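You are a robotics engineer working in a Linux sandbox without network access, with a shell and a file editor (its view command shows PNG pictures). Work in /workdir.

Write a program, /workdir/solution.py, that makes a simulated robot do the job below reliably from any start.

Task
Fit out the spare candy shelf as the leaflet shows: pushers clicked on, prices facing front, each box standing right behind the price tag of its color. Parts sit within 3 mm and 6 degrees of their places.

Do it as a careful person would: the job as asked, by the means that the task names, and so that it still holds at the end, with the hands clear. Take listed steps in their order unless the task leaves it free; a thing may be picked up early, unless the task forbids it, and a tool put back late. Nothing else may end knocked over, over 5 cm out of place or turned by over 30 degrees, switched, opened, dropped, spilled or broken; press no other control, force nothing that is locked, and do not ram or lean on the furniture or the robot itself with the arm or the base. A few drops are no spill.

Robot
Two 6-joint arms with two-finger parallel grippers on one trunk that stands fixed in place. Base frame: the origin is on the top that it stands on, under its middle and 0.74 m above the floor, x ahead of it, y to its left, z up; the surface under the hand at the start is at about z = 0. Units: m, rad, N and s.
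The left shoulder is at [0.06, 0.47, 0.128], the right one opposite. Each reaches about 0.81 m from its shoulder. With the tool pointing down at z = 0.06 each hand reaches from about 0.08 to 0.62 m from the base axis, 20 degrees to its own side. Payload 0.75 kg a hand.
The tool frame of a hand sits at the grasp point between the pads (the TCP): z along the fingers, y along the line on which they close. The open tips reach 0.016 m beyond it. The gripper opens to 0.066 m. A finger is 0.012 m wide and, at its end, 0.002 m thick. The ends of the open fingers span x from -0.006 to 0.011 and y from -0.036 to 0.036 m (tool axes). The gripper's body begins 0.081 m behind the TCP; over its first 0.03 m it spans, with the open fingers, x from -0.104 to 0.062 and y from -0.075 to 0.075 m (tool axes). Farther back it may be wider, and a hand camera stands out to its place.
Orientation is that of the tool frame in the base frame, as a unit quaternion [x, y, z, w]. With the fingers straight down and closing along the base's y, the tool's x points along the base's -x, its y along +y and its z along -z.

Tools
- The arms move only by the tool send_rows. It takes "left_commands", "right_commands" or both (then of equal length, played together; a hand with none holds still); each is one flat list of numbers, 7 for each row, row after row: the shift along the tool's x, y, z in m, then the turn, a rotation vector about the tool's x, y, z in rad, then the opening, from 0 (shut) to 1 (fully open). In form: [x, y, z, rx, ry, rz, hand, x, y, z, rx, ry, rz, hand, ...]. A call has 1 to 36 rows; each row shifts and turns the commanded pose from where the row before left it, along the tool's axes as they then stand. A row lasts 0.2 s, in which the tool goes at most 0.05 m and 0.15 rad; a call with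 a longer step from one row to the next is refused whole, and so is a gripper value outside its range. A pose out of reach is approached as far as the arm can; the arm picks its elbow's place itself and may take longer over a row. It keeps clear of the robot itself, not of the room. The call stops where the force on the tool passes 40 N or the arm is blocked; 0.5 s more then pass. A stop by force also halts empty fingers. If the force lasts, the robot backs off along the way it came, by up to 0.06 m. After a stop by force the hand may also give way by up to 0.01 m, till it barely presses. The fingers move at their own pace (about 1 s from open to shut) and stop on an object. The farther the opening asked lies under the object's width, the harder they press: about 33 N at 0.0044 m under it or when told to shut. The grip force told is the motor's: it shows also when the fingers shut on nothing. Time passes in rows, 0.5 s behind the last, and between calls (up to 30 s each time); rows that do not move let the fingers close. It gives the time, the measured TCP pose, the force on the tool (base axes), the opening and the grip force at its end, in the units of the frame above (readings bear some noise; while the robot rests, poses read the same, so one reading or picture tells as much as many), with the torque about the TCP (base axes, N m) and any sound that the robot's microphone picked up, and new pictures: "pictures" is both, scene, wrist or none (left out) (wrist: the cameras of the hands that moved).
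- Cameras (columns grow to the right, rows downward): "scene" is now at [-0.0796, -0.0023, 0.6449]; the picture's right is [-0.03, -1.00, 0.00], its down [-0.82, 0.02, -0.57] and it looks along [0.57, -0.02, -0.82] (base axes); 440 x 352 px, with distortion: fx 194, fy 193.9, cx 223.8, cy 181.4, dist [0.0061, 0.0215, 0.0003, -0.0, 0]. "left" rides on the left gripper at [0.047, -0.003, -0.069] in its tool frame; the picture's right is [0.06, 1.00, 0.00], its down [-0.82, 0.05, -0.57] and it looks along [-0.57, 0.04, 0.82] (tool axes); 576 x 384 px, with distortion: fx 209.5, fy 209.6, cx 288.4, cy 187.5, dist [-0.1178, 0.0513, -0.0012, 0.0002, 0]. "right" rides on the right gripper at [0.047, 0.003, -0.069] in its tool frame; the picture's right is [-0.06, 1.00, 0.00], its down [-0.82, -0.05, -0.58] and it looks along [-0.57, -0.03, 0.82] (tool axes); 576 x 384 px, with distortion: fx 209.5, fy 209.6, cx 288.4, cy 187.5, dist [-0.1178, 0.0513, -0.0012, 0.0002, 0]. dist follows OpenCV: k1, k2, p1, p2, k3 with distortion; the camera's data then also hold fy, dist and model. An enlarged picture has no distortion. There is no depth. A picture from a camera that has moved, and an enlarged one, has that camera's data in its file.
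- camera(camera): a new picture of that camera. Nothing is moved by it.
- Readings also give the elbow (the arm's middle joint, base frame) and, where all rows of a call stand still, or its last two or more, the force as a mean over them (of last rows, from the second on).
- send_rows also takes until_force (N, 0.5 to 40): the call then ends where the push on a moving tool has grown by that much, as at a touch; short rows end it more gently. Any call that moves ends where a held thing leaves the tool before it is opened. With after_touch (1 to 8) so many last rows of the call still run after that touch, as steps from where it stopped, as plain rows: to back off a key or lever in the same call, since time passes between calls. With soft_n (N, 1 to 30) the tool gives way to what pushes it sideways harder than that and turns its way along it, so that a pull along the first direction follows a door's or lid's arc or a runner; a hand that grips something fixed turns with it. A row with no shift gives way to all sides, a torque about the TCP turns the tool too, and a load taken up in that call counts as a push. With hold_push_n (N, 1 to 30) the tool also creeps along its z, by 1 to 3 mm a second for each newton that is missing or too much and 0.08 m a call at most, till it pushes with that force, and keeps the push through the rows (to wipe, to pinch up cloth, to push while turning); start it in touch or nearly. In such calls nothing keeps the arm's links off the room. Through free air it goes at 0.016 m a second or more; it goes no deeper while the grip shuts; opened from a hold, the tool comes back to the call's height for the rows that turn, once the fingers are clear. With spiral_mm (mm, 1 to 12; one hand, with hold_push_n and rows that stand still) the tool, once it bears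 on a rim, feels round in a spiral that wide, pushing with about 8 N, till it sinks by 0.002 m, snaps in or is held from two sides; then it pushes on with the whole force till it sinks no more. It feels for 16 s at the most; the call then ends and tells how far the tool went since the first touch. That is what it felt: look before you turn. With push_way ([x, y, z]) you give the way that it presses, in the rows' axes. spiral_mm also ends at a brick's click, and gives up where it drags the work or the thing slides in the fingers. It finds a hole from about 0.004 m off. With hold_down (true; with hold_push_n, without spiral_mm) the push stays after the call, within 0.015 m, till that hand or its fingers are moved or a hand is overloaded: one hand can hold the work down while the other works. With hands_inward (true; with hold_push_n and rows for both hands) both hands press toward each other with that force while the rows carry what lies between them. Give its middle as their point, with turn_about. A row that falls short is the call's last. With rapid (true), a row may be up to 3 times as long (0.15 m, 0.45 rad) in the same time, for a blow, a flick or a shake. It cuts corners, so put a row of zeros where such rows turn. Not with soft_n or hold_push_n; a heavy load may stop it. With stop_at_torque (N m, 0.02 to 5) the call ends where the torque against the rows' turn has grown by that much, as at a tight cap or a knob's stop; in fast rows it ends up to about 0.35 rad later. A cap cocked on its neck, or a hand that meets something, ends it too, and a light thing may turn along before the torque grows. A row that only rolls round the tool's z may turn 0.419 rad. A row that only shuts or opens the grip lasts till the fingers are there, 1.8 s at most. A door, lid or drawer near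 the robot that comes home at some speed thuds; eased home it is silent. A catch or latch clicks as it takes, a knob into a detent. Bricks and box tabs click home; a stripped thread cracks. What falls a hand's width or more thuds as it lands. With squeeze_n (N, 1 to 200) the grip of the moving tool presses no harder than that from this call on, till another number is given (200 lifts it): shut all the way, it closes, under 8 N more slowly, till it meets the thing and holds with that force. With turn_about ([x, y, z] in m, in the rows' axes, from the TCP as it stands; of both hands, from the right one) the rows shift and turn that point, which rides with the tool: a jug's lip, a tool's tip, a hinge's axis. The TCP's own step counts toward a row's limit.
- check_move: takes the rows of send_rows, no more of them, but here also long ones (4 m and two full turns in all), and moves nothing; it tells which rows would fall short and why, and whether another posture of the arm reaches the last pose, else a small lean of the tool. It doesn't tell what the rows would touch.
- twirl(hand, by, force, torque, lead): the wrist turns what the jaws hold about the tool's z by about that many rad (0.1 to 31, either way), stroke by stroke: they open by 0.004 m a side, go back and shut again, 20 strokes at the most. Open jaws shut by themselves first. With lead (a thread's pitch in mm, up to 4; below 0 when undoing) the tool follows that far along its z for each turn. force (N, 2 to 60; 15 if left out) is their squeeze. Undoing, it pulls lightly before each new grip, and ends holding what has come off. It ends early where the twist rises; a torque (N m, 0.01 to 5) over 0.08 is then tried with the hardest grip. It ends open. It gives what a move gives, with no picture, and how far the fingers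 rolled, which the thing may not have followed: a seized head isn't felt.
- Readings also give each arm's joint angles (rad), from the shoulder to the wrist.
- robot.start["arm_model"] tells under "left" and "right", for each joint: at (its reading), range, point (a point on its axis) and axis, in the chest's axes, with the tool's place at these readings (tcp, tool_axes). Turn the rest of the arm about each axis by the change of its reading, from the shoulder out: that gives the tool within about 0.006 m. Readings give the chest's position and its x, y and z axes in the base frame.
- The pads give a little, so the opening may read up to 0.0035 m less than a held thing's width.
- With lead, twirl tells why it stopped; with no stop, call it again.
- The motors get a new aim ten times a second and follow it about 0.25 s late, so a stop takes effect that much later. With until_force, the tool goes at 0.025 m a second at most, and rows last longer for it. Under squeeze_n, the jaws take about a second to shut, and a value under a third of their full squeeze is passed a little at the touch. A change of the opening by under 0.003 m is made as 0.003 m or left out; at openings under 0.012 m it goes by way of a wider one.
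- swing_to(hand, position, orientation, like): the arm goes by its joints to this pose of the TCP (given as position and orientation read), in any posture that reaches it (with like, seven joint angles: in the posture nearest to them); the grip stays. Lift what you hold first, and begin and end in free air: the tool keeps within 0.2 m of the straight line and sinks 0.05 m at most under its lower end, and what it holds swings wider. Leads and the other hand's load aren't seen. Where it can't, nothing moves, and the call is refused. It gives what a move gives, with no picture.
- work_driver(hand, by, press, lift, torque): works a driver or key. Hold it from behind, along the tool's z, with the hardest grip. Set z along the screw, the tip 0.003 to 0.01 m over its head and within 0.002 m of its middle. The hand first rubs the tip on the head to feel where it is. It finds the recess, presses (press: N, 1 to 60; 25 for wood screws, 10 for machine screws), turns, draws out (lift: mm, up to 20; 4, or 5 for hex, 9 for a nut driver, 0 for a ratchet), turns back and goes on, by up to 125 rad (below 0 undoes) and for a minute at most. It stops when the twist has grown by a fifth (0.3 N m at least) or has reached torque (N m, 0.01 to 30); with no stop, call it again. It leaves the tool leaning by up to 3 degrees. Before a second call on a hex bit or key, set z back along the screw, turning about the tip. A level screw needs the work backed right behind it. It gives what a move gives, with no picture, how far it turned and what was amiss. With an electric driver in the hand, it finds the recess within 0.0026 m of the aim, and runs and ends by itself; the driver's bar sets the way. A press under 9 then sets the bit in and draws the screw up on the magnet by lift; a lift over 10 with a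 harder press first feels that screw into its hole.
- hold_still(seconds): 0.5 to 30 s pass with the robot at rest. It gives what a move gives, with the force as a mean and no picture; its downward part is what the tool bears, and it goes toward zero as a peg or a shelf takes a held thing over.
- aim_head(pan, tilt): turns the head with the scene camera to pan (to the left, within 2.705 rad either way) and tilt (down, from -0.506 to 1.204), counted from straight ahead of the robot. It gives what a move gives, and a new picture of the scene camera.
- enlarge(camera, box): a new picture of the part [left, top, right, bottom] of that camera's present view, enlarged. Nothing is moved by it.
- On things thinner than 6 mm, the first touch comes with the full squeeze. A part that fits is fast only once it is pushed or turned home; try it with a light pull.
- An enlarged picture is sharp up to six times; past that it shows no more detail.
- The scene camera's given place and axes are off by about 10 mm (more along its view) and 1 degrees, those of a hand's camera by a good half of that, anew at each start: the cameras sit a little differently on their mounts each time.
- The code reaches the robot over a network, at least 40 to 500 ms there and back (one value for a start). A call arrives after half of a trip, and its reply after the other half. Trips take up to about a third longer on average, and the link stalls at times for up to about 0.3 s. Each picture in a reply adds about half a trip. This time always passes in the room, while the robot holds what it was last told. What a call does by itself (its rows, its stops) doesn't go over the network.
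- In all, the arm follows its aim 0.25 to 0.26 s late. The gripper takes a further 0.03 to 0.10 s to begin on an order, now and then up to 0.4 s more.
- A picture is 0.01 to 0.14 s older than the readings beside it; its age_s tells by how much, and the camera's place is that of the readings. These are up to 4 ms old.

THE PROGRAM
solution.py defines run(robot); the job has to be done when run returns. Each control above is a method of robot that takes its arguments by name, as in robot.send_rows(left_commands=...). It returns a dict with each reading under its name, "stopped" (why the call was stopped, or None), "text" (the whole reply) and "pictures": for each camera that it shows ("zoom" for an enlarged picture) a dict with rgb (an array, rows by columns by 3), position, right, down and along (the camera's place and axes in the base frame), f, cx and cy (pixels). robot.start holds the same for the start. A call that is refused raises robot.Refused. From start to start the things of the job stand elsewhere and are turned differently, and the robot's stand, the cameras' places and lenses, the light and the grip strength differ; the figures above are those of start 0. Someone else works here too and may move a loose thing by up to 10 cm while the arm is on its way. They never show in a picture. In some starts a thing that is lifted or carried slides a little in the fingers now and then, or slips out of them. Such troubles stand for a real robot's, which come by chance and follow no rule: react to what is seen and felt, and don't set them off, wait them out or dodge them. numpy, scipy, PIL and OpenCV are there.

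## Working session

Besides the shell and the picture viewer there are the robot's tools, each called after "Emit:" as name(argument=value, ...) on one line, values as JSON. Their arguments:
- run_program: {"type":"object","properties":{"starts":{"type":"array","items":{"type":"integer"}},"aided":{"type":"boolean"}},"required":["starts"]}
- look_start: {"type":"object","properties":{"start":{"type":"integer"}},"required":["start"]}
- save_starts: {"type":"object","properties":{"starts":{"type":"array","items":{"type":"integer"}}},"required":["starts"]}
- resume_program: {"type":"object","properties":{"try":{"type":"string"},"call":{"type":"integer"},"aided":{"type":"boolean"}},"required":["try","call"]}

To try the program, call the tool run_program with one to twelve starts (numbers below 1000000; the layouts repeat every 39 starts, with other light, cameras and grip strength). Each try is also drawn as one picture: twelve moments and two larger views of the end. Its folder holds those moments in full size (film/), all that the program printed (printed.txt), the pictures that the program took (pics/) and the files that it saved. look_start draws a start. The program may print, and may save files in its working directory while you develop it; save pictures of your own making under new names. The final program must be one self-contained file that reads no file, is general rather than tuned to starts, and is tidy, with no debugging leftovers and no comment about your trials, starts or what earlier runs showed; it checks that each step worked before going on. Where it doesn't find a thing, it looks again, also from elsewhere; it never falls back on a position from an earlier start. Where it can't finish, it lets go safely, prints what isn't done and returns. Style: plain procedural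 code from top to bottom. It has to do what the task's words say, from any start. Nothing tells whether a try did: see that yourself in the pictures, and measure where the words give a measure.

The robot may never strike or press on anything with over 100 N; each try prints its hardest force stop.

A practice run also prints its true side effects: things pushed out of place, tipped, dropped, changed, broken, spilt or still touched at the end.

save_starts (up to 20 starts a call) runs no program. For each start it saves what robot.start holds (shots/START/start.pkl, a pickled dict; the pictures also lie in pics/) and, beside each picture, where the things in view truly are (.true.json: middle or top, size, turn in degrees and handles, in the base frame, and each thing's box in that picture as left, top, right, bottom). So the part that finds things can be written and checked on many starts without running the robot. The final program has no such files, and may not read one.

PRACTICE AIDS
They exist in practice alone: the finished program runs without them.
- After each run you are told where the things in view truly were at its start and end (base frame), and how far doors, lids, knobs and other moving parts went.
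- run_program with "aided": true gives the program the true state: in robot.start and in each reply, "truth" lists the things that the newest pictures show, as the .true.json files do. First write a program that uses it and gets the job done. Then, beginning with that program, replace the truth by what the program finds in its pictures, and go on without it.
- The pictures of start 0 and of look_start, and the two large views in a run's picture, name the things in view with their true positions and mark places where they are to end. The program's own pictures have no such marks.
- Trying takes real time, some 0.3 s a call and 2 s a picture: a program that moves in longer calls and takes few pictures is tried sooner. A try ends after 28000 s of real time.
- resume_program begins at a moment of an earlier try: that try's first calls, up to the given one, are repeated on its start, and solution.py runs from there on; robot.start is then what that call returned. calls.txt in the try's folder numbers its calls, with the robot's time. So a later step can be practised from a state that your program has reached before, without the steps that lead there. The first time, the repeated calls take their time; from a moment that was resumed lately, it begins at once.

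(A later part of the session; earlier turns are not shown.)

```bash
cd /workdir && cat src/d_motion.py src/e_find.py
```

```text
# ---------------------------------------------------------------- driving the arms

PLAY = np.array([5, 10, 7.5, 2, 1.8, 4.5]) * 0.001
STIFFNESS = np.array([50, 240, 200, 33, 100, 10])
PARKED = np.array([0, -0.75, 2.2, 0, 1.6, 0])
MAST = np.array([(0, 0, z, 0.065) for z in np.arange(0, 0.7, 0.05)])
FEET = np.array([(*SHOULDER[hand][:2], z, radius) for hand in HANDS for z, radius in ((-0.02, 0.11), (0.07, 0.075))])
SENSES = np.array(list(itertools.product((-1, 0, 1), repeat=6)))


def jacobian(hand, q, point=np.eye(4)):
    """How a frame that rides on the tool moves along and about its own axes, for each joint."""
    T = links(hand, q + np.r_[np.zeros((1, 6)), np.eye(6) * 1e-5])[2] @ point
    D = inv(T[0]) @ T[1:]
    return np.c_[D[:, :3, 3], D[:, 2, 1], D[:, 0, 2], D[:, 1, 0]].T / 1e-5


def note_readings(arm, reply):
    """Merges the arm's pose and joint readings into one set of joint angles."""
    hand, mirror = arm['hand'], -SIDE[arm['hand']]
    q = angles(hand, frame(Rotation.from_quat(reply[hand + '_orientation']).as_matrix(), reply[hand + '_position']))
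    read = np.array(reply[hand + '_joint angles'])[[0, 1, 3, 4, 5, 6]] * [mirror, 1, 1, mirror, 1, mirror] + JOINT_ZERO
    rows = jacobian(hand, q) * 0.0008 / spread(0.07, 0.07)[:, None]
    arm['q'] = q + np.linalg.solve(rows.T @ rows + np.eye(6), (read - q + np.pi) % (2 * np.pi) - np.pi)
    arm['width'] = reply[hand + '_grip_width']


def new_arm(hand, start):
    """'errors' holds how far the arm's foot, its six joints and its camera lie from their readings."""
    arm = dict(hand=hand, errors=np.zeros(18), lead=np.zeros(6), opening=OPENING, part=None)
    note_readings(arm, start)
    arm['aim'] = arm['q']
    arm['mount'] = inv(links(hand, arm['q'])[2]) @ camera_place(start['pictures'][hand])
    return arm


def tool_pose(arm, q=None):
    q = arm['q'] if q is None else q
    return from_step(arm['errors'][:6]) @ links(arm['hand'], q + arm['errors'][6:12])[2]


def joints_for(arm, T):
    return angles(arm['hand'], inv(from_step(arm['errors'][:6])) @ T) - arm['errors'][6:12]


def camera_mount(arm):
    return arm['mount'] @ from_step(arm['errors'][12:])


def holder(world, part):
    return next((arm for arm in world['arms'].values() if arm['part'] is part), None)


def part_pose(world, part):
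    arm = holder(world, part)
    return tool_pose(arm) @ arm['grip'] if arm else part['pose']


def row_lengths(hand, path):
    """The steps of a path of joint angles, in rows of an easy speed."""
    T = links(hand, path)[2]
    steps = inv(T[:-1]) @ T[1:]
    return np.maximum(norm(steps[:, :3, 3], axis=1) / 0.036, Rotation.from_matrix(steps[:, :3, :3]).magnitude() / 0.12)


def between(path, places):
    return np.stack([np.interp(places, np.arange(len(path)), joint) for joint in np.transpose(path)], -1)


def command(world, arm, aims, **options):
    """Sends the rows that take the arm's aim through these joint angles."""
    hand = arm['hand']
    aims = np.r_[[arm['aim']], aims]
    pieces = np.ceil(row_lengths(hand, aims) / 1.15 + 1e-6).astype(int)
    T = links(hand, between(aims, np.r_[0, np.cumsum(np.repeat(1 / pieces, pieces))]))[2]
    rows = np.array([[*to_step(step), arm['opening'] / OPENING] for step in inv(T[:-1]) @ T[1:]])
    for first in range(0, len(rows), 36):
        reply = world['robot'].send_rows(**{hand + '_commands': rows[first:first + 36].ravel().tolist()}, **options)
        for each in world['arms'].values():
            note_readings(each, reply)
        if reply['stopped'] or any('reach' in key for key in reply):
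            arm['aim'], arm['lead'] = arm['q'], np.zeros(6)
            raise RuntimeError(f"the {hand} arm was stopped: {reply['stopped'] or 'out of reach'}")
    arm['aim'] = aims[-1]
    return reply


def drive(world, arm, path, pace=1.0):
    """Leads the joints along a path, each ahead of it by its play."""
    fine = between(path, np.linspace(0, len(path) - 1, 121))
    run = np.r_[0, np.cumsum(row_lengths(arm['hand'], fine) + 1e-9)]
    count = int(np.ceil(run[-1] / pace))
    knots = np.r_[0, 0.35, 1:count, count - 0.35, count] / count if count > 1 else np.array([0, 1.0])
    path = between(fine, np.interp(knots * run[-1], run, np.arange(121)))
    leads = [arm['lead']]
    for step in np.diff(path, axis=0):
        leads.append(np.where(abs(step) > 5e-4, np.sign(step) * PLAY, leads[-1]))
    reply = command(world, arm, np.r_[path + [leads[1], *leads[1:]], [path[-1] + leads[-1]] * 2])
    arm['lead'], arm['aim'] = leads[-1], arm['q'] + leads[-1]
    return reply


def straight(arm, start, goal):
    """Joint angles along a straight line between two tool poses."""
    step = to_step(inv(start) @ goal)
    return joints_for(arm, np.array([start @ from_step(step * share) for share in np.linspace(0, 1, 13)]))


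def slide(world, arm, goal, pace=0.5):
    path = straight(arm, tool_pose(arm), goal)
    if joint_room(path).min() < -0.1 or abs(np.diff(path, axis=0)).max() > 0.5:
        raise RuntimeError(f"the {arm['hand']} arm can't reach along its way")
    drive(world, arm, path, pace)


def glide(world, arm, point, goal, tolerances):
    """Brings a frame on the tool toward a goal nearby, by shifting the aim: small turns of it would come in jerks.

    Each joint follows only once its aim leads it by its play, so all ways in which they may move or rest are tried.
    """
    hand, before, lead = arm['hand'], arm['q'], arm['lead']
    miss = to_step(inv(tool_pose(arm) @ point) @ goal) / tolerances
    miss = (miss - np.clip(miss, -0.4, 0.4)) * [1, 1, 1, 0, 0, 0]
    effect = jacobian(hand, before + arm['errors'][6:12], point) / tolerances[:, None]
    rates = inv(jacobian(hand, arm['aim']))[:, :3]
    low, high = np.minimum(lead, -PLAY), np.maximum(lead, PLAY)
    rows = np.swapaxes((effect * abs(SENSES)[:, None]) @ rates, 1, 2)
    wanted = miss - (abs(SENSES) * (lead - np.where(SENSES > 0, high, low))) @ effect.T
    pushes = np.linalg.solve(rows @ np.swapaxes(rows, 1, 2) + np.eye(3) / 0.015 ** 2, rows @ wanted[..., None])[..., 0]
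    wound = lead + pushes @ rates.T
    steps = wound - np.clip(wound, low, high)
    doubt = 0.08 * PLAY * (steps * lead < 0) * norm(effect, axis=0)
    best = (((miss - steps @ effect.T) ** 2).sum(1) + (doubt ** 2).sum(1) + (norm(pushes, axis=1) / 0.015) ** 2).argmin()
    shares = [*np.linspace(0, 1, 2 + int(norm(pushes[best]) / 0.008))[1:], 1, 1, 1]
    reply = command(world, arm, angles(hand, links(hand, arm['aim'])[2] @ np.array([shift(*pushes[best] * k) for k in shares])))
    went = arm['q'] - before
    arm['lead'] = np.where(abs(went) > 0.0012, np.sign(went) * PLAY, np.clip(wound[best] - went, -2 * PLAY, 2 * PLAY))
    return reply


def missed(arm, point, goal, tolerances):
    """How many of its tolerances a frame on the tool is off a goal, along and about the goal's axes."""
    return abs(to_step(inv(goal) @ tool_pose(arm) @ point)) / tolerances


def settle(world, arm, point, goal, tolerances):
    for _ in range(7):
        if missed(arm, point, goal, tolerances)[:3].max() < 1:
            return
        glide(world, arm, point, goal, tolerances)


def line_up(world, arm, point, goal, tolerances, way):
    """Comes to a goal along the vector way, again and again till the turn is right as well."""
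    aimed = goal
    for _ in range(5):
        slide(world, arm, shift(*-way) @ aimed @ inv(point), 0.3)
        slide(world, arm, shift(*-way / 3) @ aimed @ inv(point), 0.2)
        glide(world, arm, point, goal, tolerances)
        if missed(arm, point, goal, tolerances)[3:].max() < 1:
            break
        aimed = aimed @ from_step(to_step(inv(tool_pose(arm) @ point) @ goal) * [0, 0, 0, 0.7, 0.7, 0.7])
    settle(world, arm, point, goal, tolerances)


def set_grip(world, arm, opening, **options):
    arm['opening'] = opening
    command(world, arm, [arm['aim']] * 2, **options)


def relax(world, arm):
    """Takes the aim back to where the arm is, so that it pushes no more."""
    arm['lead'] = np.zeros(6)
    command(world, arm, [arm['q']] * 2)


# ---------------------------------------------------------------- keeping clear

def placed(model, T):
    return model['planes'] @ inv(T)


def obstacles(world, *ignored):
    """The faces of all known things."""
    things = [(SHELF, world['shelf']), (LEAFLET, world['leaflet'])]
    things += [(part['model'], part_pose(world, part)) for part in world['parts'] if not any(part is other for other in ignored)]
    return np.concatenate([np.zeros((0, FACES, 4))] + [placed(model, T) for model, T in things if T is not None])


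def robot_balls(arm, q=None, width=None):
    q = arm['q'] if q is None else q
    links_balls = moved(from_step(arm['errors'][:6]), arm_balls(arm['hand'], q + arm['errors'][6:12]))
    return np.concatenate([moved(tool_pose(arm, q), hand_balls(arm['width'] if width is None else width)), links_balls], -2)


def gap_to(planes, balls, floor=0.0):
    """Least gap between each set of balls and the table or the things with these faces."""
    near = np.concatenate([plane_distance(planes, balls[i:i + 60, :, :3]) for i in range(0, len(balls), 60)])
    return (np.minimum(near, balls[..., 2] - floor) - balls[..., 3]).min(1)


def gap_to_robot(world, arm, balls, with_other=True):
    other = robot_balls(world['arms'][OTHER[arm['hand']]]) if with_other else MAST
    hand = balls[:, :FINGER_BALLS + len(PALM)]
    return np.minimum(ball_gap(balls[:, ::2], np.r_[MAST, other[::2]]), ball_gap(hand[:, ::2], FEET))


def clearance(world, arm, path, with_other=True):
    """How far the arm, with what it holds, stays from everything else at each of these joint angles."""
    balls = robot_balls(arm, path)
    if arm['part']:
        points = arm['part']['model']['points'][::4]
        balls = np.concatenate([balls, moved(tool_pose(arm, path) @ arm['grip'], np.c_[points, 0 * points[:, 0]])], 1)
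    return np.minimum(gap_to(obstacles(world, arm['part']), balls, RIM), gap_to_robot(world, arm, balls, with_other))


def route(world, arm, goal):
    """A path of joint angles to the goal that keeps clear, by way of one higher place if need be."""
    start = arm['q']
    ends = tool_pose(arm, np.array([start, goal]))[:, :3, 3]
    ends_gap = clearance(world, arm, np.array([start, goal]))
    chance = np.random.default_rng(0)
    middles = start + (goal - start) * chance.uniform(0.05, 0.95, (150, 1))
    middles += chance.normal(0, [0.3, 0.25, 0.3, 0.4, 0.3, 0.3], (150, 6)) * chance.uniform(0.2, 1.5, (150, 1))
    middles = np.r_[[(start + goal) / 2], np.clip(middles - [0, 0.15, 0, 0, 0, 0], JOINT_LOW + 0.05, JOINT_HIGH - 0.05)]
    for middle in sorted(middles, key=lambda q: norm(q - start) + norm(goal - q)):
        for count in (11, 61):
            path = between([start, middle, goal], np.linspace(0, 2, count))
            away = norm(tool_pose(arm, path)[:, None, :3, 3] - ends, axis=2)
            if (clearance(world, arm, path) < np.minimum((ends_gap + 0.1 * away).min(1) - 0.003, 0.025)).any():
                break
        else:
            return [start, middle, goal]
    return None


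def travel(world, arm, goal):
    """Moves through free air to the joint angles goal; the other arm makes room if it is in the way."""
    other = world['arms'][OTHER[arm['hand']]]
    blocked = not other['part'] and ball_gap(robot_balls(arm, goal), robot_balls(other)) < 0.03
    path = None if blocked else route(world, arm, goal)
    if path is None and not other['part'] and norm(other['q'] - PARKED) > 0.2:
        way_out = route(world, other, PARKED)
        if way_out:
            drive(world, other, way_out)
        path = route(world, arm, goal)
    if path is None:
        raise RuntimeError(f"no free way for the {arm['hand']} arm")
    drive(world, arm, path, 0.7 if arm['part'] else 1.0)


def park(world):
    for arm in world['arms'].values():
        if not arm['part'] and norm(arm['q'] - PARKED) > 0.2:
            travel(world, arm, PARKED)


# ---------------------------------------------------------------- looking

HEAD_TILT = 0.95
CLEAR_RAY = unit(np.array([0, -0.37, 1]))
GROUNDED = spread([15, 15, 1], [0.7, 0.7, 10])
SLIDING = spread([8, 8, 0.02], [0.01, 0.01, 3])


def camera_pose(world, camera):
    return world['scene'] if camera == 'scene' else tool_pose(world['arms'][camera]) @ camera_mount(world['arms'][camera])


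def all_balls(world):
    return np.concatenate([robot_balls(arm) for arm in world['arms'].values()])


def enlarged(world, camera, box):
    picture = world['robot'].enlarge(camera=camera, box=[float(edge) for edge in box])['pictures']['zoom']
    return make_view(picture, camera_pose(world, camera), all_balls(world))


def look(world, camera, points, margin=0.012):
    """An enlarged view of the room round these points."""
    lens = world['robot'].start['pictures'][camera]
    size = np.array(lens['rgb'].shape[1::-1])
    local = apply(inv(camera_pose(world, camera)), points)
    local[:, 2] = np.maximum(local[:, 2], 0.03)
    flat = np.clip(local[:, :2] / local[:, 2:], -1.3, 1.3)
    square = (flat ** 2).sum(1, keepdims=True)
    uv = flat * (1 + lens['dist'][0] * square + lens['dist'][1] * square ** 2) * lens['f'] + [lens['cx'], lens['cy']]
    rim = margin * lens['f'] / np.median(local[:, 2])
    low, high = np.clip(uv.min(0) - rim, 0, size), np.clip(uv.max(0) + rim, 0, size)
    half = size / 2 * np.clip(((high - low) / size).max(), 1 / 6, 0.85)
    middle = np.clip((low + high) / 2, half, size - half)
    return enlarged(world, camera, [*(middle - half), *(middle + half)])


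def table_view(world):
    """The whole table from the head, joined from enlarged pictures."""
    lens = world['robot'].start['pictures']['scene']
    width, height = lens['rgb'].shape[1::-1]
    corner = np.array([0.03 * width, 0.15 * height])
    picture = dict(rgb=np.zeros((int(1.9 * height), int(2.8 * width), 3), np.float32), f=3 * lens['f'],
                   cx=3 * (lens['cx'] - corner[0]), cy=3 * (lens['cy'] - corner[1]))
    view = make_view(picture, world['scene'], all_balls(world))
    for place in itertools.product(range(3), range(2)):
        low = corner + np.array(place) * [width, height] * 0.305
        tile = enlarged(world, 'scene', [*low, *(low + np.array([width, height]) / 3)])
        scale = view['f'] / tile['f']
        cv2.warpAffine(tile['rgb'][3:-3, 3:-3], np.c_[np.eye(2) * scale, view['centre'] - scale * (tile['centre'] - 3)],
                       view['rgb'].shape[1::-1], view['rgb'], cv2.INTER_LINEAR, cv2.BORDER_TRANSPARENT)
    return view


def within_reach(view):
    """The pixels that show the table where the arms can work."""
    height, width = view['rgb'].shape[:2]
    ground = at_height(view, np.mgrid[:width, :height].T.astype(float), 0.03)
    return (ground[..., 0] > 0.02) & (ground[..., 0] < 0.64) & (abs(ground[..., 1]) < 0.62)


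def level(T):
    return shift(*T[:2, 3]) @ turn(2, np.arctan2(T[1, 0], T[0, 0]))


def find_shelf(world, view, tolerances):
    """The shelf's pose as the head sees it, or None."""
    patch = cv2.morphologyEx(((stain(view, 'grey') > 0.5) & within_reach(view)).astype(np.uint8), cv2.MORPH_CLOSE, np.ones((9, 9)))
    depth = cv2.distanceTransform(np.pad(patch, 1), cv2.DIST_L2, 3)[1:-1, 1:-1]
    others = obstacles(world)[len(SHELF['planes']):]
    for _ in range(5):
        row, column = np.unravel_index(depth.argmax(), depth.shape)
        cv2.circle(depth, (int(column), int(row)), 45, 0, -1)
        spot = at_height(view, np.array([column, row], float), 0.01)
        poses = shift(*spot[:2]) @ turn(2, np.arange(-60, 61, 3) * DEG)
        guesses = search(SHELF, poses, view, np.log(blurred(view, 1)[..., 0] + 20), others, 0.06, 0.004, 4)
        fits = [fit(SHELF, T, [view], others, belief(T, T, tolerances), (8, 6, 4, 3, 2, 1.5)) for T in guesses]
        T, share, _ = max(fits, key=lambda result: result[1], default=(None, 0, None))
        if share > 0.4:
            close = look(world, 'scene', apply(T, SHELF['corners']))
            T, share, _ = fit(SHELF, T, [close], others, belief(T, T, tolerances))
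            if share > 0.5:
                return T
    return None


def follow_shelf(world):
    """Looks where the shelf stands now. What has been set into it goes along."""
    shelf, others = world['shelf'], obstacles(world)[len(SHELF['planes']):]
    view = look(world, 'scene', apply(shelf, SHELF['corners']), 0.03)
    fits = [fit(SHELF, shelf, [view], others, belief(shelf, shelf, SLIDING), (2, 1.2, 0.8, 0.6))]
    if fits[0][1] < 0.6:
        guesses = search(SHELF, shelf @ turn(2, np.arange(-8, 9, 1) * DEG), view, np.log(blurred(view, 1)[..., 0] + 20), others, 0.024, 0.002, 4)
        fits += [fit(SHELF, T, [view], others, belief(T, T, SLIDING), (3, 2, 1.2, 0.8, 0.6)) for T in guesses]
    T, share, _ = max(fits, key=lambda result: result[1])
    note('    shelf %.2f' % share, st(inv(shelf) @ T)[[0, 1, 5]])  #dbg
    if share < 0.4:
        T = find_shelf(world, table_view(world), SLIDING)
    if T is None:
        raise RuntimeError('the shelf is not to be seen')
    world['shelf'] = level(T)
    for part in world['parts']:
        if part['done']:
            part['pose'] = world['shelf'] @ inv(shelf) @ part['pose']


def find_leaflet(world, view):
    others = obstacles(world)
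    guesses = []
    for x, y in itertools.product((0.4, 0.5, 0.6), np.arange(-0.4, 0.41, 0.1)):
        poses = shift(x, y) @ turn(2, np.arange(-30, 31, 3) * DEG)
        guesses += search(LEAFLET, poses, view, stain(view, 'white'), others, 0.055, 0.005, 1)
    fits = [fit(LEAFLET, T, [view], others, belief(T, T, spread([30, 30, 1], [0.2, 0.5, 6])), (12, 8, 5, 3, 2))[0] for T in guesses]
    return max(fits, key=lambda T: likeness(LEAFLET, T, [view], others))


def read_leaflet(world):
    """The colours from left to right in the leaflet's picture of the finished shelf from above, or None."""
    panel = np.array([[(0.58 * z, y, z) for y in np.arange(-0.04, -0.205, -0.001)] for z in np.arange(0.005, 0.08, 0.001)])
    panel = apply(world['leaflet'], panel.reshape(-1, 3))
    view = look(world, 'scene', panel)
    uv = pixels(view, panel).reshape(75, -1, 2)
    amounts = {colour: (sample(stain(view, colour), uv) > 0.6).sum(0) for colour in TINTS}
    if min(amount.sum() for amount in amounts.values()) < 60:
        return None
    return sorted(amounts, key=lambda colour: np.convolve(amounts[colour], np.ones(20), 'same').argmax())


def find_part(world, part, views, rests):
    """Looks for a loose part wherever the views show something that no known thing explains."""
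    model, others = part['model'], obstacles(world, part)
    guesses = []
    for view in views:
        free = within_reach(view) & ~outline_mask(LEAFLET, world['leaflet'], view, 2) & ~outline_mask(SHELF, world['shelf'], view, 2)
        for other in world['parts']:
            if other is not part and other['pose'] is not None:
                free &= ~outline_mask(other['model'], part_pose(world, other), view, 2)
        guesses += line_guesses(model, rests, view, free) if model is DIVIDER else blob_guesses(model, rests, view, free, others)
    for score, T in best_poses(model, guesses, views, others, GROUNDED):
        if score > 0.45 and plane_distance(others, apply(T, model['points'])).min() > -0.003:
            return T
    return None


def survey(world, view):
    """Follows the loose parts that are still about where they were, and seeks the rest."""
    loose = [part for part in world['parts'] if not part['done'] and not holder(world, part)]
    for part in loose:
        if part['pose'] is not None:
            found = best_poses(part['model'], [part['pose']], [view], obstacles(world, part), GROUNDED)
            part['pose'] = found[0][1] if found and found[0][0] > 0.45 else None
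    for part in sorted(loose, key=lambda part: -norm(part['model']['middle'])):
        if part['pose'] is None:
            part['pose'] = find_part(world, part, [view], part['model']['rests'][:2 if part['model'] is PUSHER else 1])


# ---------------------------------------------------------------- learning where the hands truly are

ERROR_SIZES = np.r_[spread([20, 20, 4], [0.3, 0.3, 1.5]), np.array([0.7, 0.4, 0.4, 2.5, 1.5, 2.5]) * DEG, spread([3, 3, 8], 0.5)]
SHELF_SIGHTS = [(0, 15, 0, 0.3), (-25, 30, -80, 0.27), (-20, 45, -150, 0.25), (0, 45, -40, 0.32), (25, 25, 60, 0.24),
                (-30, 35, 130, 0.26), (-50, 30, 30, 0.24), (0, 10, 0, 0.22)]


def sighting(arm, target, bearing, lean, roll, distance):
    """Joint angles at which the hand's camera sees the target past the fingers. Angles are in degrees."""
    way = target - SHOULDER[arm['hand']]
    mirror = SIDE[arm['hand']] * DEG
    R = turn(2, np.arctan2(way[1], way[0]) + bearing * mirror) @ turn(1, -lean * DEG) @ DOWN @ turn(2, roll * mirror)
    return joints_for(arm, shift(*target) @ R @ shift(*-apply(arm['mount'], [CLEAR_RAY * distance])[0]))


def calibrate(world, arm):
    """Looks at the shelf from several sides and fits the arm's errors to where it shows. True if that worked."""
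    shelf, others = world['shelf'], obstacles(world)[len(SHELF['planes']):]
    sights = []

    def misfit(errors):
        trial = dict(arm, errors=errors)
        return np.concatenate([weight @ to_step(inv(tool_pose(trial, q) @ camera_mount(trial) @ seen) @ shelf)
                               for q, seen, weight in sights] + [errors / ERROR_SIZES])

    for sight in SHELF_SIGHTS:
        q = sighting(arm, shelf[:3, 3], *sight)
        if joint_room(q) < 0 or clearance(world, arm, q[None], False)[0] < 0.03:
            continue
        travel(world, arm, q)
        view = enlarged(world, arm['hand'], [110, 0, 466, 200] if sights else [60, 0, 516, 280])
        guesses = search(SHELF, shelf @ turn(2, np.arange(-8, 9, 2) * DEG), view, np.log(blurred(view, 1)[..., 0] + 20), others,
                         0.03 if sights else 0.06, 0.004, 3)
        guesses += [T @ shift(x) for T in guesses[:1] for x in (-0.008, 0.008)]
        fits = [fit(SHELF, T, [view], others, belief(T, T, spread(20, 5)), (10, 8, 6, 4, 3, 2)) for T in guesses or [shelf]]
        T = max(fits, key=lambda result: result[1])[0]
        T, share, information = fit(SHELF, T, [view], others, belief(T, T, spread(20, 5)), (2, 1.5, 1, 0.6))
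        if share > 0.5:
            weight = np.linalg.cholesky(inv(inv(information) + np.diag(spread(0.1, 0.04) ** 2))).T
            sights.append((arm['q'], inv(view['T']) @ T, weight))
            arm['errors'] = least_squares(misfit, arm['errors'], x_scale=ERROR_SIZES, method='lm').x
    travel(world, arm, PARKED)
    return len(sights) >= 4 and np.sqrt(np.mean(misfit(arm['errors']) ** 2)) < 2.5
```

```bash
cd /workdir && cat src/f_skills.py src/g_main.py src/z_debug.py
```

```text
# ---------------------------------------------------------------- ways to hold the parts (millimetres)

STAND_OFF = 0.06
LIFT = 0.07


def pinches(closing, width, outward, tips, leans=range(-60, 61, 15), cost=0.0):
    """Grasps that close along one axis, with the fingertips at one of these places, coming from outward or leaning."""
    grasps = []
    for tip, lean, flip in itertools.product(tips, leans, (1, -1)):
        inward = -Rotation.from_rotvec(closing * lean * DEG).apply(outward)
        pose = frame(np.c_[np.cross(flip * closing, inward), flip * closing, inward], np.array(tip) * MM) @ shift(-0.002, 0, -TIP)
        grasps.append((pose, width * MM, cost + abs(lean) / 120))
    return grasps


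def grasp_table(model, grasps):
    poses, widths, costs = map(np.array, zip(*grasps))
    openings = np.minimum(widths + 0.012, OPENING)
    balls = moved(poses, np.array([hand_balls(opening) for opening in openings]))
    keep = (plane_distance(model['planes'], balls[..., :3]) - balls[..., 3]).min(1) > 0.001
    costs = costs + norm(apply(poses, [TIP * Z / 2])[:, 0] - model['middle'], axis=1) / 0.04
    return dict(poses=poses[keep], widths=widths[keep], openings=openings[keep], balls=balls[keep], costs=costs[keep])


def both(grasps_on):
    return grasps_on(1) + grasps_on(-1)


DIVIDER_GRASPS = grasp_table(DIVIDER, pinches(Y, 3, Z, [(x, 0, 37) for x in (-50, -25, 0, 25, 50)])
                             + pinches(Y, 3, -Z, [(x, 0, 21) for x in (-35, 0, 35)])
                             + both(lambda s: pinches(Z, 58, s * Y, [(x, -s * 0.8, 29) for x in (-20, 0, 20)], [0], 2)))
PUSHER_GRASPS = grasp_table(PUSHER, pinches(X, 3.8, Z, [(-18.3, y, 45) for y in (-12, 0, 12)])
                            + both(lambda s: pinches(X, 3.8, s * Y, [(-18.3, s * 11, z) for z in (28, 48)]))
                            + pinches(Y, 30, X, [(-4, 0, 7)], range(-45, 46, 15), 0.5) + pinches(Y, 30, -Z, [(0, 0, 13)], cost=1)
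                            + pinches(Y, 56, -X, [(-8, 0, 30)], cost=2))
TAG_GRASPS = grasp_table(TAGS['red'], pinches(X, 3, Z, [(0, y, z) for y in (-17, -9, 0, 9, 17) for z in (22, 26)], range(-56, 57, 8))
                         + pinches(X, 3, -Z, [(0, 0, 15)]) + both(lambda s: pinches(X, 3, s * Y, [(0, s * 9, 19)]))
                         + both(lambda s: pinches(Y, 50, s * X, [(-s * 0.8, 0, z) for z in (12, 19, 26)], [0], 2))
                         + both(lambda s: pinches(Z, 38, s * X, [(-s * 0.8, y, 19) for y in (-12, 0, 12)], [0], 2)))
BOX_GRASPS = grasp_table(BOXES['red'], pinches(X, 26, Z, [(0, y, z) for y in (-12, 0, 12) for z in (66, 72)])
                         + pinches(X, 26, -Z, [(0, 0, 24)]) + both(lambda s: pinches(X, 26, s * Y, [(0, s * 6, z) for z in (26, 66)]))
                         + both(lambda s: pinches(Y, 62, s * X, [(-s * 7, 0, z) for z in (34, 46, 58)], (-30, 0, 30), 3)))

# For each kind: the heights over the shelf's foot at which it is carried in and at which it rests, and its gates. A gate is
# the height of a rim that it has to pass, where along the shelf's x it meets that rim, and how far back it keeps there.
KINDS = {
    'divider': dict(grasps=DIVIDER_GRASPS, turns=(0, np.pi), squeeze=200, entry=0.074, seat=0.005,
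                    gates=((0.0396, 0.096, -0.0015), (0.0218, -0.096, 0.0002)), tolerances=spread([0.5, 0.3, 1], [0.8, 0.5, 0.4])),
    'pusher': dict(grasps=PUSHER_GRASPS, turns=(0,), squeeze=200, entry=0.074, seat=0.0088,
                   gates=((0.016, 0, 0),), tolerances=spread([0.3, 0.3, 1], [0.7, 0.7, 0.8])),
    'tag': dict(grasps=TAG_GRASPS, turns=(0,), squeeze=200, entry=0.05, seat=0.004,
                gates=((0.02, 0, 0),), tolerances=spread([0.3, 0.35, 1], [0.7, 1.0, 0.5])),
    'box': dict(grasps=BOX_GRASPS, turns=(0, np.pi), squeeze=9, entry=0.072, seat=0.005,
                gates=((0.0218, 0, 0.002), (0.008, 0, 0)), tolerances=spread([0.6, 0.8, 1.2], [0.8, 0.8, 0.8])),
}


# ---------------------------------------------------------------- choosing the grasps

def awkwardness(q):
    return 0.25 / np.maximum(joint_room(q) + 0.1, 0.01)


def grasp_costs(world, arm, part, T, lift):
    """How awkward each grasp is with the part at the pose T; infinite where the hand can't come, go or lift."""
    grasps = KINDS[part['kind']]['grasps']
    tools = T @ grasps['poses']
    q = joints_for(arm, np.array([tools, tools @ shift(z=-STAND_OFF / 2), tools @ shift(z=-STAND_OFF), shift(z=lift) @ tools]))
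    costs = np.full(len(tools), np.inf)
    planes, ground = obstacles(world, part), apply(T, part['model']['corners'])[:, 2].min()
    for i in np.flatnonzero((joint_room(q).min(0) > 0.03) & (abs(q - q[0]).max((0, 2)) < 0.9)):
        balls = robot_balls(arm, q[:, i], grasps['openings'][i])
        gap = min(gap_to(planes, balls[:, :FINGER_BALLS], min(ground, TRAY_FLOOR) - 0.002).min(),
                  gap_to(planes, balls[:, FINGER_BALLS:], RIM).min() - 0.004, gap_to_robot(world, arm, balls, False).min() - 0.01)
        if gap > 0.001:
            costs[i] = grasps['costs'][i] + awkwardness(q[:, i]).max() + 0.003 / gap
    return costs


def seats(world, part, place):
    kind = KINDS[part['kind']]
    return [world['shelf'] @ shift(*place, kind['seat']) @ turn(2, angle) for angle in kind['turns']]


def placing_costs(world, arm, part, place):
    kind = KINDS[part['kind']]
    return np.array([grasp_costs(world, arm, part, T, kind['entry'] - kind['seat']) for T in seats(world, part, place)])


def sharing_costs(grasps):
    """For each two grasps, how awkward it is for both hands to hold the part at once."""
    if 'sharing' not in grasps:
        balls = grasps['balls'].astype(np.float32)
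        gaps = np.array([ball_gap(balls, one) for one in balls])
        grasps['sharing'] = np.where(gaps > 0.004, 4 + 0.02 / np.maximum(gaps, 0.004), np.inf)
    return grasps['sharing']


MEETINGS = np.array([frame(R, place) for R in Rotation.random(900, 0).as_matrix()
                     for place in ((0.22, 0, 0.2), (0.3, 0, 0.2), (0.28, 0.08, 0.22), (0.28, -0.08, 0.22))])


def meeting(world, part, giver, held, taken):
    """Joint angles at which the giver offers the part, held by the tool pose held, for the other hand's grasp taken."""
    taker, grasps = world['arms'][OTHER[giver['hand']]], KINDS[part['kind']]['grasps']
    poses = MEETINGS @ shift(*-part['model']['middle'])
    tools = poses @ held, poses @ grasps['poses'][taken]
    q = np.array([joints_for(arm, np.array([T, T @ shift(z=-STAND_OFF)])) for arm, T in zip((giver, taker), tools)])
    costs = awkwardness(q).max(1).sum(0) + sum(T[:, 2, 2] for T in tools) + 0.15 * abs(q[:, 0, :, 3]).sum(0)
    costs[(joint_room(q).min((0, 1)) < 0.15) | (abs(q[:, 0] - q[:, 1]).max((0, 2)) > 0.9)] = np.inf
    planes = obstacles(world, part)
    for i in np.argsort(costs)[:min(40, np.isfinite(costs).sum())]:
        mine, theirs = robot_balls(giver, q[0, :, i], 0.03), robot_balls(taker, q[1, :, i], 0.03)
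        if (min(gap_to(planes, mine, RIM).min(), gap_to(planes, theirs, RIM).min(), gap_to_robot(world, giver, mine, False).min(),
                gap_to_robot(world, taker, theirs, False).min()) > 0.025
                and ball_gap(mine[:, FINGER_BALLS:], theirs[0, FINGER_BALLS:]).min() > 0.015):
            return q[0, 0, i]
    return None


def plan(world, part, place):
    """The cheapest chain of (hand, grasp) that takes the part from where it is to its place, with its cost."""
    arms, grasps = world['arms'], KINDS[part['kind']]['grasps']
    first, last = {}, {}
    for hand, arm in arms.items():
        last[hand] = placing_costs(world, arm, part, place).min(0)
        if holder(world, part):
            first[hand] = np.where((arm['part'] is part) & (np.arange(len(last[hand])) == arm.get('grasp')), 0, np.inf)
        else:
            first[hand] = grasp_costs(world, arm, part, part['pose'], LIFT) + part['shunned'].get(hand, 0)
    chains = [((first[hand] + last[hand]).min(), [(hand, (first[hand] + last[hand]).argmin())]) for hand in HANDS]
    for hand in HANDS if min(chains)[0] > 9 else ():
        other, sharing = OTHER[hand], sharing_costs(grasps)
        once = first[hand][:, None] + sharing
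        onward = sharing + last[hand] + grasps['costs'][:, None] + 1
        for ends, tail in ((last[other], False), (onward.min(1), True)):
            total = once + ends
            for i, j in zip(*np.unravel_index(np.argsort(total, None)[:40], total.shape)):
                chains.append((total[i, j], [(hand, i), (other, j)] + [(hand, onward[j].argmin())] * tail))
    for cost, chain in sorted(chains, key=lambda item: item[0]):
        if cost < np.inf and all(meeting(world, part, arms[hand], grasps['poses'][i], j) is not None
                                 for (hand, i), (_, j) in zip(chain, chain[1:])):
            return cost, chain
    return np.inf, []


# ---------------------------------------------------------------- taking a part

IN_THE_HAND = spread([5, 1.2, 5], [1, 8, 1])


def rise(world, arm, height):
    """Goes straight up, as far as the arm reaches."""
    path = straight(arm, tool_pose(arm), shift(z=height) @ tool_pose(arm))
    count = np.cumprod(joint_room(path) > min(0, joint_room(path[0]) - 0.05)).sum()
    if count > 1:
        drive(world, arm, path[:count], 0.5)


def let_go(world, arm):
    """Opens the fingers a little and draws them back."""
    part, opening = arm['part'], min(arm['width'] + 0.013, OPENING)
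    if part:
        part['pose'], arm['part'] = part_pose(world, part), None
    set_grip(world, arm, opening)
    slide(world, arm, tool_pose(arm) @ shift(z=-STAND_OFF))


def see_grip(world, arm, views):
    """Measures how the part sits in the hand, where it may have slid. Gives how sure that is."""
    model, others, tool = arm['part']['model'], obstacles(world, arm['part']), tool_pose(arm)
    expected = tool @ arm['grip']
    prior = belief(expected, tool, IN_THE_HAND)
    slid = [shift(x, 0, z) @ turn(1, angle) for x, z, angle in itertools.product((-0.008, 0, 0.008), (0, 0.008), (-0.2, 0, 0.2))]
    best = 0, expected
    for slide_by in [np.eye(4)] + slid:
        T = fit(model, expected, views, others, prior, (5, 3, 2, 1.2, 0.8, 0.6), tool @ slide_by @ arm['grip'])[0]
        best = max(best, (likeness(model, T, views, others), T), key=lambda result: result[0])
        if best[0] > 0.6:
            break
    dbg(world, 'grip', arm['part'], best[1], views, f"like {best[0]:.2f} moved {st(inv(tool) @ best[1] @ inv(arm['grip']))}")  #dbg
    if best[0] > 0.25:
        arm['grip'] = inv(tool) @ best[1]
    return best[0]


def take(world, arm, part, index):
    """Closes a hand on a part that stands free or that the other hand offers."""
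    kind, model, giver = KINDS[part['kind']], part['model'], holder(world, part)
    grasp, width = kind['grasps']['poses'][index], kind['grasps']['widths'][index]
    pose, others = part_pose(world, part), obstacles(world, part)
    set_grip(world, arm, kind['grasps']['openings'][index])
    travel(world, arm, joints_for(arm, pose @ grasp @ shift(z=-STAND_OFF)))
    for back in (0.03, 0):
        views = [look(world, arm['hand'], apply(pose, model['corners']))]
        found = best_poses(model, [pose], views, others, spread(3, 2) if giver else spread([5, 5, 2], [1, 1, 4]))
        dbg(world, 'take', part, found[0][1] if found else pose, views, f"like {found[0][0]:.2f} moved {st(inv(pose) @ found[0][1])}" if found else 'none')  #dbg
        if not found or found[0][0] < 0.3:
            slide(world, arm, pose @ grasp @ shift(z=-STAND_OFF))
            raise RuntimeError(f"the {part['name']} is not where it was")
        pose = found[0][1]
        goal = pose @ grasp @ shift(z=-back)
        slide(world, arm, goal, 0.3)
        if norm(tool_pose(arm)[:3, 3] - goal[:3, 3]) > 0.008:
            slide(world, arm, pose @ grasp @ shift(z=-STAND_OFF))
            raise RuntimeError(f"something is in the way of the fingers at the {part['name']}")
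        settle(world, arm, np.eye(4), goal, spread([1.5, 0.8, 1.5], [1, 1.5, 0.8]))
    set_grip(world, arm, 0, squeeze_n=kind['squeeze'])
    note('   closed', arm['width'], st(inv(goal) @ tool_pose(arm)))  #dbg
    if abs(arm['width'] - width + 0.001) > 0.005:
        set_grip(world, arm, kind['grasps']['openings'][index])
        slide(world, arm, goal @ shift(z=-STAND_OFF))
        raise RuntimeError(f"the fingers missed the {part['name']}")
    grip = from_step(to_step(inv(tool_pose(arm)) @ pose @ grasp) * [1, 0, 1, 0, 1, 0]) @ inv(grasp)
    if giver:
        let_go(world, giver)
    arm.update(part=part, grip=grip, grasp=index)
    if not giver:
        rise(world, arm, LIFT)
    if see_grip(world, arm, [look(world, arm['hand'], apply(part_pose(world, part), model['corners']))]) < 0.2:
        note('   low grip likeness')  #dbg


# ---------------------------------------------------------------- setting a part into the shelf

SIGHT_TURNS = np.array([turn(2, bearing) @ turn(1, np.pi / 2 + pitch) @ turn(2, roll) @ shift(z=-distance)
                        for bearing, pitch, roll, distance in itertools.product(np.arange(0, 360, 15) * DEG, np.array([25, 40, 55]) * DEG,
                                                                                np.arange(0, 360, 45) * DEG, (0.2, 0.27))])


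def watch(world, arm, points, busy):
    """Takes the hand's camera to where it sees these points from another side than the head, clear of the busy balls."""
    middle = points.mean(0)
    aside = frame(Rotation.align_vectors([Z], [CLEAR_RAY])[0].as_matrix())
    cameras = shift(*middle) @ SIGHT_TURNS @ aside
    q = joints_for(arm, cameras @ inv(camera_mount(arm)))
    i = np.flatnonzero(joint_room(q) > 0.1)
    planes, balls = obstacles(world, world['arms'][OTHER[arm['hand']]]['part']), robot_balls(arm, q[i], OPENING)
    i = i[(gap_to(planes, balls, RIM) > 0.03) & (gap_to_robot(world, arm, balls, False) > 0.03) & (ball_gap(balls[:, ::2], busy[::2]) > 0.04)]
    scores = []
    for eye in cameras[i, :3, 3]:
        seen = ~behind_pieces(planes, eye, points, 0, 0.001) & ~behind_balls(busy, eye, points)
        apart = norm(np.cross(unit(eye - middle), unit(world['scene'][:3, 3] - middle)))
        scores.append(seen.mean() * (0.3 + apart) - 0.8 * norm(eye - middle))
    if scores:
        set_grip(world, arm, OPENING)
        travel(world, arm, q[i[np.argmax(scores - 0.03 * norm(q[i] - arm['q'], axis=1))]])


def shelf_views(world, points):
    """Views of these points from the head and the hands, each placed exactly by the shelf that it shows."""
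    shelf, others = world['shelf'], obstacles(world)[len(SHELF['planes']):]
    prior = belief(shelf, shift(*points.mean(0)), spread(2, 0.4))
    views = []
    for camera in ['scene'] + [hand for hand, arm in world['arms'].items() if norm(arm['q'] - PARKED) > 0.2]:
        view = look(world, camera, points, 0.035)
        T, share, _ = fit(SHELF, shelf, [view], others, prior, (3, 2, 1.2, 0.8, 0.6))
        note('    view', camera, '%.2f' % share, st(inv(shift(*points.mean(0))) @ T @ inv(shelf) @ shift(*points.mean(0))))  #dbg
        if share > 0.25:
            view['T'] = shelf @ inv(T) @ view['T']
            views.append(view)
    return views


def gate_frames(world, arm, kind, place, angle):
    """For each gate: the frame on the tool that has to pass it, and the pose in which that frame just meets the rim."""
    return [(arm['grip'] @ turn(2, -angle) @ shift(x), world['shelf'] @ shift(*place) @ shift(x + back, 0, rim))
            for rim, x, back in kind['gates']]


def height(arm, point):
    return (tool_pose(arm) @ point)[2, 3]


def lower(world, arm, kind, gates):
    """Lowers the held part in small steps, steering it through its gates, until something bears it."""
    forces = []
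    while len(forces) < 3 or forces[-1] < max(forces[:2]) + 4.5:
        point, goal = next(((point, rim) for point, rim in gates if height(arm, point) > rim[2, 3] - 0.003), (gates[-1][0], None))
        above = height(arm, point) - (kind['seat'] if goal is None else goal[2, 3])
        step = np.clip(above - 0.005, 0.0022, 0.005)
        goal = shift(z=-step) @ (tool_pose(arm) @ point if goal is None else shift(z=above) @ goal)
        if len(forces) > 45 or height(arm, arm['grip']) < kind['seat'] - 0.008:
            raise RuntimeError('nothing bears the part')
        reply = glide(world, arm, point, goal, kind['tolerances'] * [1, 1, 0.7, 2, 2, 2])
        forces.append(reply[arm['hand'] + '_mean force'][2])
        note('     lower', st(inv(goal) @ tool_pose(arm) @ point)[[0, 1, 3, 4, 5]], 'z %.1f' % (1000 * height(arm, point)), np.array(reply[arm['hand'] + '_mean force']), extra(reply))  #dbg


def press_home(world, arm):
    """Pushes harder and harder from the fingertips toward the stud. True once it has clicked."""
    for newtons in (12, 18, 24, 30, 35):
        stud = (arm['grip'] @ shift(z=0.004))[:3, 3]
        force = newtons * unit(stud - TIP / 2 * Z)
        torques = jacobian(arm['hand'], arm['q'], shift(*stud))[:3].T @ force
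        reply = command(world, arm, np.array([arm['q'] + torques / STIFFNESS] * 4))
        note('     press', newtons, st(inv(world['shelf']) @ tool_pose(arm) @ arm['grip']), reply[arm['hand'] + '_mean force'], extra(reply))  #dbg
        if 'click' in reply['text']:
            return True
    return False


FEELERS = np.array([(0, 0), (0, 0), (0.4, 0.4), (-0.4, -0.4), (0.4, -0.4), (-0.4, 0.4), (0, 0), (0.8, 0), (0, 0.8), (-0.8, 0), (0, -0.8)]) * MM


def set_in(world, arm, part, place):
    """Carries the held part over its place, lines it up by sight and lowers it in."""
    kind, model = KINDS[part['kind']], part['model']
    way = placing_costs(world, arm, part, place)[:, arm['grasp']].argmin()
    seat = seats(world, part, place)[way]
    entry, hover = (shift(z=z - kind['seat']) @ seat for z in (kind['entry'], kind['gates'][0][0] + 0.008))
    travel(world, arm, joints_for(arm, entry @ inv(arm['grip'])))
    busy = robot_balls(arm, joints_for(arm, np.array([entry, seat]) @ inv(arm['grip']))).reshape(-1, 4)
    watch(world, world['arms'][OTHER[arm['hand']]], apply(hover, model['points'][model['points'][:, 2] < 0.02][::5]), busy)

    def measure():
        follow_shelf(world)
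        seat = seats(world, part, place)[way]
        see_grip(world, arm, shelf_views(world, np.r_[apply(part_pose(world, part), model['corners']), apply(seat, model['corners'])]))
        return gate_frames(world, arm, kind, place, kind['turns'][way])

    point, rim = measure()[0]
    slide(world, arm, shift(z=kind['entry'] - 0.004 - rim[2, 3]) @ rim @ inv(point), 0.3)
    line_up(world, arm, point, shift(z=0.009) @ rim, kind['tolerances'] * [3, 3, 2, 1, 1, 1], -0.012 * Z)
    for feeler in FEELERS:
        gates = [(point, rim @ shift(*feeler)) for point, rim in measure()]
        lower(world, arm, kind, gates)
        depth = height(arm, arm['grip']) - kind['seat']
        home = depth < 0.0065 and press_home(world, arm) if part['kind'] == 'pusher' else depth < 0.003
        if home:
            break
        point, rim = min(gates, key=lambda gate: abs(height(arm, gate[0]) - gate[1][2, 3]))
        settle(world, arm, point, shift(z=0.009) @ rim, kind['tolerances'] * [3, 3, 2, 2, 2, 2])
    else:
        raise RuntimeError(f"the {part['name']} doesn't go in")
    relax(world, arm)
    let_go(world, arm)
    rise(world, arm, 0.04)
    follow_shelf(world)
    seat = seats(world, part, place)[way]
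    views = shelf_views(world, apply(seat, model['corners']))
    found = best_poses(model, [seat], views, obstacles(world, part), spread(3, 3))
    dbg(world, 'done', part, found[0][1] if found else seat, views, f"like {found[0][0]:.2f} off {st(inv(seat) @ found[0][1])}" if found else 'none')  #dbg
    part['pose'], part['done'] = seat, True


# ---------------------------------------------------------------- the job

def new_part(name, kind, model):
    return dict(name=name, kind=kind, model=model, pose=None, done=False, shunned={})


def fit_one(world, candidates, place):
    """Takes the handiest of the candidates to the place."""
    held = [part for part in candidates if holder(world, part)]
    plans = [(*plan(world, part, place), part) for part in held or candidates if part['pose'] is not None and not part['done']]
    cost, chain, part = min(plans, key=lambda item: item[0], default=(np.inf, [], None))
    note('PLAN', part and part['name'], '%.1f' % cost, [(h, int(i)) for h, i in chain], CLOCK[0])  #dbg
    if not chain:
        raise RuntimeError('no way to take it there was found')
    for hand, index in chain[len(held):]:
        giver = holder(world, part)
        if giver:
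            q = meeting(world, part, giver, inv(giver['grip']), index)
            if q is None:
                raise RuntimeError('no place to pass it from hand to hand was found')
            travel(world, giver, q)
        take(world, world['arms'][hand], part, index)
    set_in(world, holder(world, part), part, place)


def run(robot):
    robot = Spy(robot)  #dbg
    world = dict(robot=robot, arms={hand: new_arm(hand, robot.start) for hand in HANDS}, shelf=None, leaflet=None, parts=[])
    for arm in world['arms'].values():
        drive(world, arm, [arm['q'], PARKED])
    world['scene'] = camera_place(robot.aim_head(pan=0.0, tilt=HEAD_TILT)['pictures']['scene'])
    view = table_view(world)
    seen = find_shelf(world, view, spread(15, 2))
    world['shelf'] = level(seen)
    view['T'] = world['scene'] = world['shelf'] @ inv(seen) @ world['scene']
    world['leaflet'] = find_leaflet(world, view)
    colours = read_leaflet(world)
    note(colours, st(inv(world['shelf']) @ world['leaflet']))  #dbg
    dividers = [new_part('divider', 'divider', DIVIDER) for _ in GUIDES]
    pushers = [new_part('pusher', 'pusher', PUSHER) for _ in LANES]
    tags = [new_part(f'{colour} price tag', 'tag', TAGS[colour]) for colour in colours]
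    boxes = [new_part(f'{colour} box', 'box', BOXES[colour]) for colour in colours]
    world['parts'] = dividers + pushers + tags + boxes
    survey(world, view)
    dbg_survey(world, view)  #dbg
    for arm in world['arms'].values():
        note('calibrated', calibrate(world, arm), CLOCK[0])
    steps = ([(dividers, (0, y * MM)) for y in GUIDES] + [(pushers, (STUD_X * MM, y * MM)) for y in LANES]
             + [([tag], (HOLDER_X * MM, y * MM)) for tag, y in zip(tags, LANES)]
             + [([box], (BOX_X * MM, y * MM)) for box, y in zip(boxes, LANES)])
    for candidates, place in steps:
        for attempt in range(3):
            try:
                fit_one(world, candidates, place)
                break
            except RuntimeError as trouble:
                print('TROUBLE', trouble, CLOCK)
                note('TROUBLE', trouble, CLOCK)  #dbg
                if any(arm['part'] for arm in world['arms'].values()):
                    return
                park(world)
                view = table_view(world)
                survey(world, view)
                dbg_survey(world, view)  #dbg
    park(world)


import pickle
from PIL import Image
np.set_printoptions(precision=1, suppress=True, linewidth=200)
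CLOCK = [0, 0]
def note(*a):
    with open('log.txt', 'a') as f: print(*a, file=f)
def st(T):
    s = to_step(T); return np.r_[s[:3] * 1000, s[3:] / DEG]
def extra(reply):
    return {k: v for k, v in reply.items() if not (k.startswith(('left_', 'right_', 'chest', 'head', 'left joints', 'right joints')) or k in ('stopped', 'text', 'clock', 'truth', 'pictures'))} or ''
class Spy:
    def __init__(self, robot): self.robot = robot; self.start = robot.start; self.Refused = robot.Refused
    def __getattr__(self, name):
        def call(**k):
            r = getattr(self.robot, name)(**k); CLOCK[0] = r.get('clock', CLOCK[0]); CLOCK[1] += 1
            if name == 'send_rows' and (r['stopped'] or extra(r)): note('  !! call', CLOCK[1], CLOCK[0], r['stopped'], extra(r))
            return r
        return call
def draw(model, T, view, others=(), img=None):
    if img is None: img = view['rgb'].astype(np.uint8)
    e = seen_edges(model, T, view, others)
    if len(e['uv']) < 2: return img
    off, q = find_edges(model, view, e, 2)
    for uv, o, qq in zip(e['uv'], off, q):
        c = (0, 255, 0) if qq > 0.3 and abs(o) < 1 else (255, 255, 0) if qq > 0.3 else (255, 0, 255)
        cv2.circle(img, tuple(np.round(uv * 16).astype(int).tolist()), 12, c, -1, cv2.LINE_AA, 4)
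    return img
def dbg(world, tag, part, T, views, text):
    name = '%04d_%s' % (CLOCK[1], tag)
    note('  ', name, part['name'], text, CLOCK[0])
    if not views: return
    ims = [draw(part['model'], T, v, obstacles(world, part)) for v in views]
    Image.fromarray(np.hstack([np.pad(i, ((0, 384 - len(i)), (0, 0), (0, 0))) if len(i) <= 384 else i for i in ims])).save(name + '.jpg', quality=90)
    pickle.dump(dict(T=T, kind=part['kind'], colour=part['model']['colour'], shelf=world['shelf'], others=obstacles(world, part), rest=obstacles(world)[len(SHELF['planes']):],
                     arms={h: {k: v for k, v in a.items() if k != 'part'} | dict(holds=a['part'] is part) for h, a in world['arms'].items()},
                     views=[dict(rgb=v['rgb'].astype(np.uint8), f=v['f'], centre=v['centre'], T=v['T'], balls=v['balls']) for v in views]), open(name + '.pkl', 'wb'))
def dbg_survey(world, view):
    img = draw(LEAFLET, world['leaflet'], view)
    for p in world['parts']:
        if p['pose'] is None: note('  MISSING', p['name'])
        else: img = draw(p['model'], part_pose(world, p), view, obstacles(world, p), img)
    Image.fromarray(img).save('%04d_survey.jpg' % CLOCK[1], quality=90)
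    pickle.dump(dict(shelf=world['shelf'], leaflet=world['leaflet'], parts=[(p['name'], p['pose'], p['done']) for p in world['parts']],
                     view=dict(rgb=view['rgb'].astype(np.uint8), f=view['f'], centre=view['centre'], T=view['T'], balls=view['balls'])), open('%04d_survey.pkl' % CLOCK[1], 'wb'))
```

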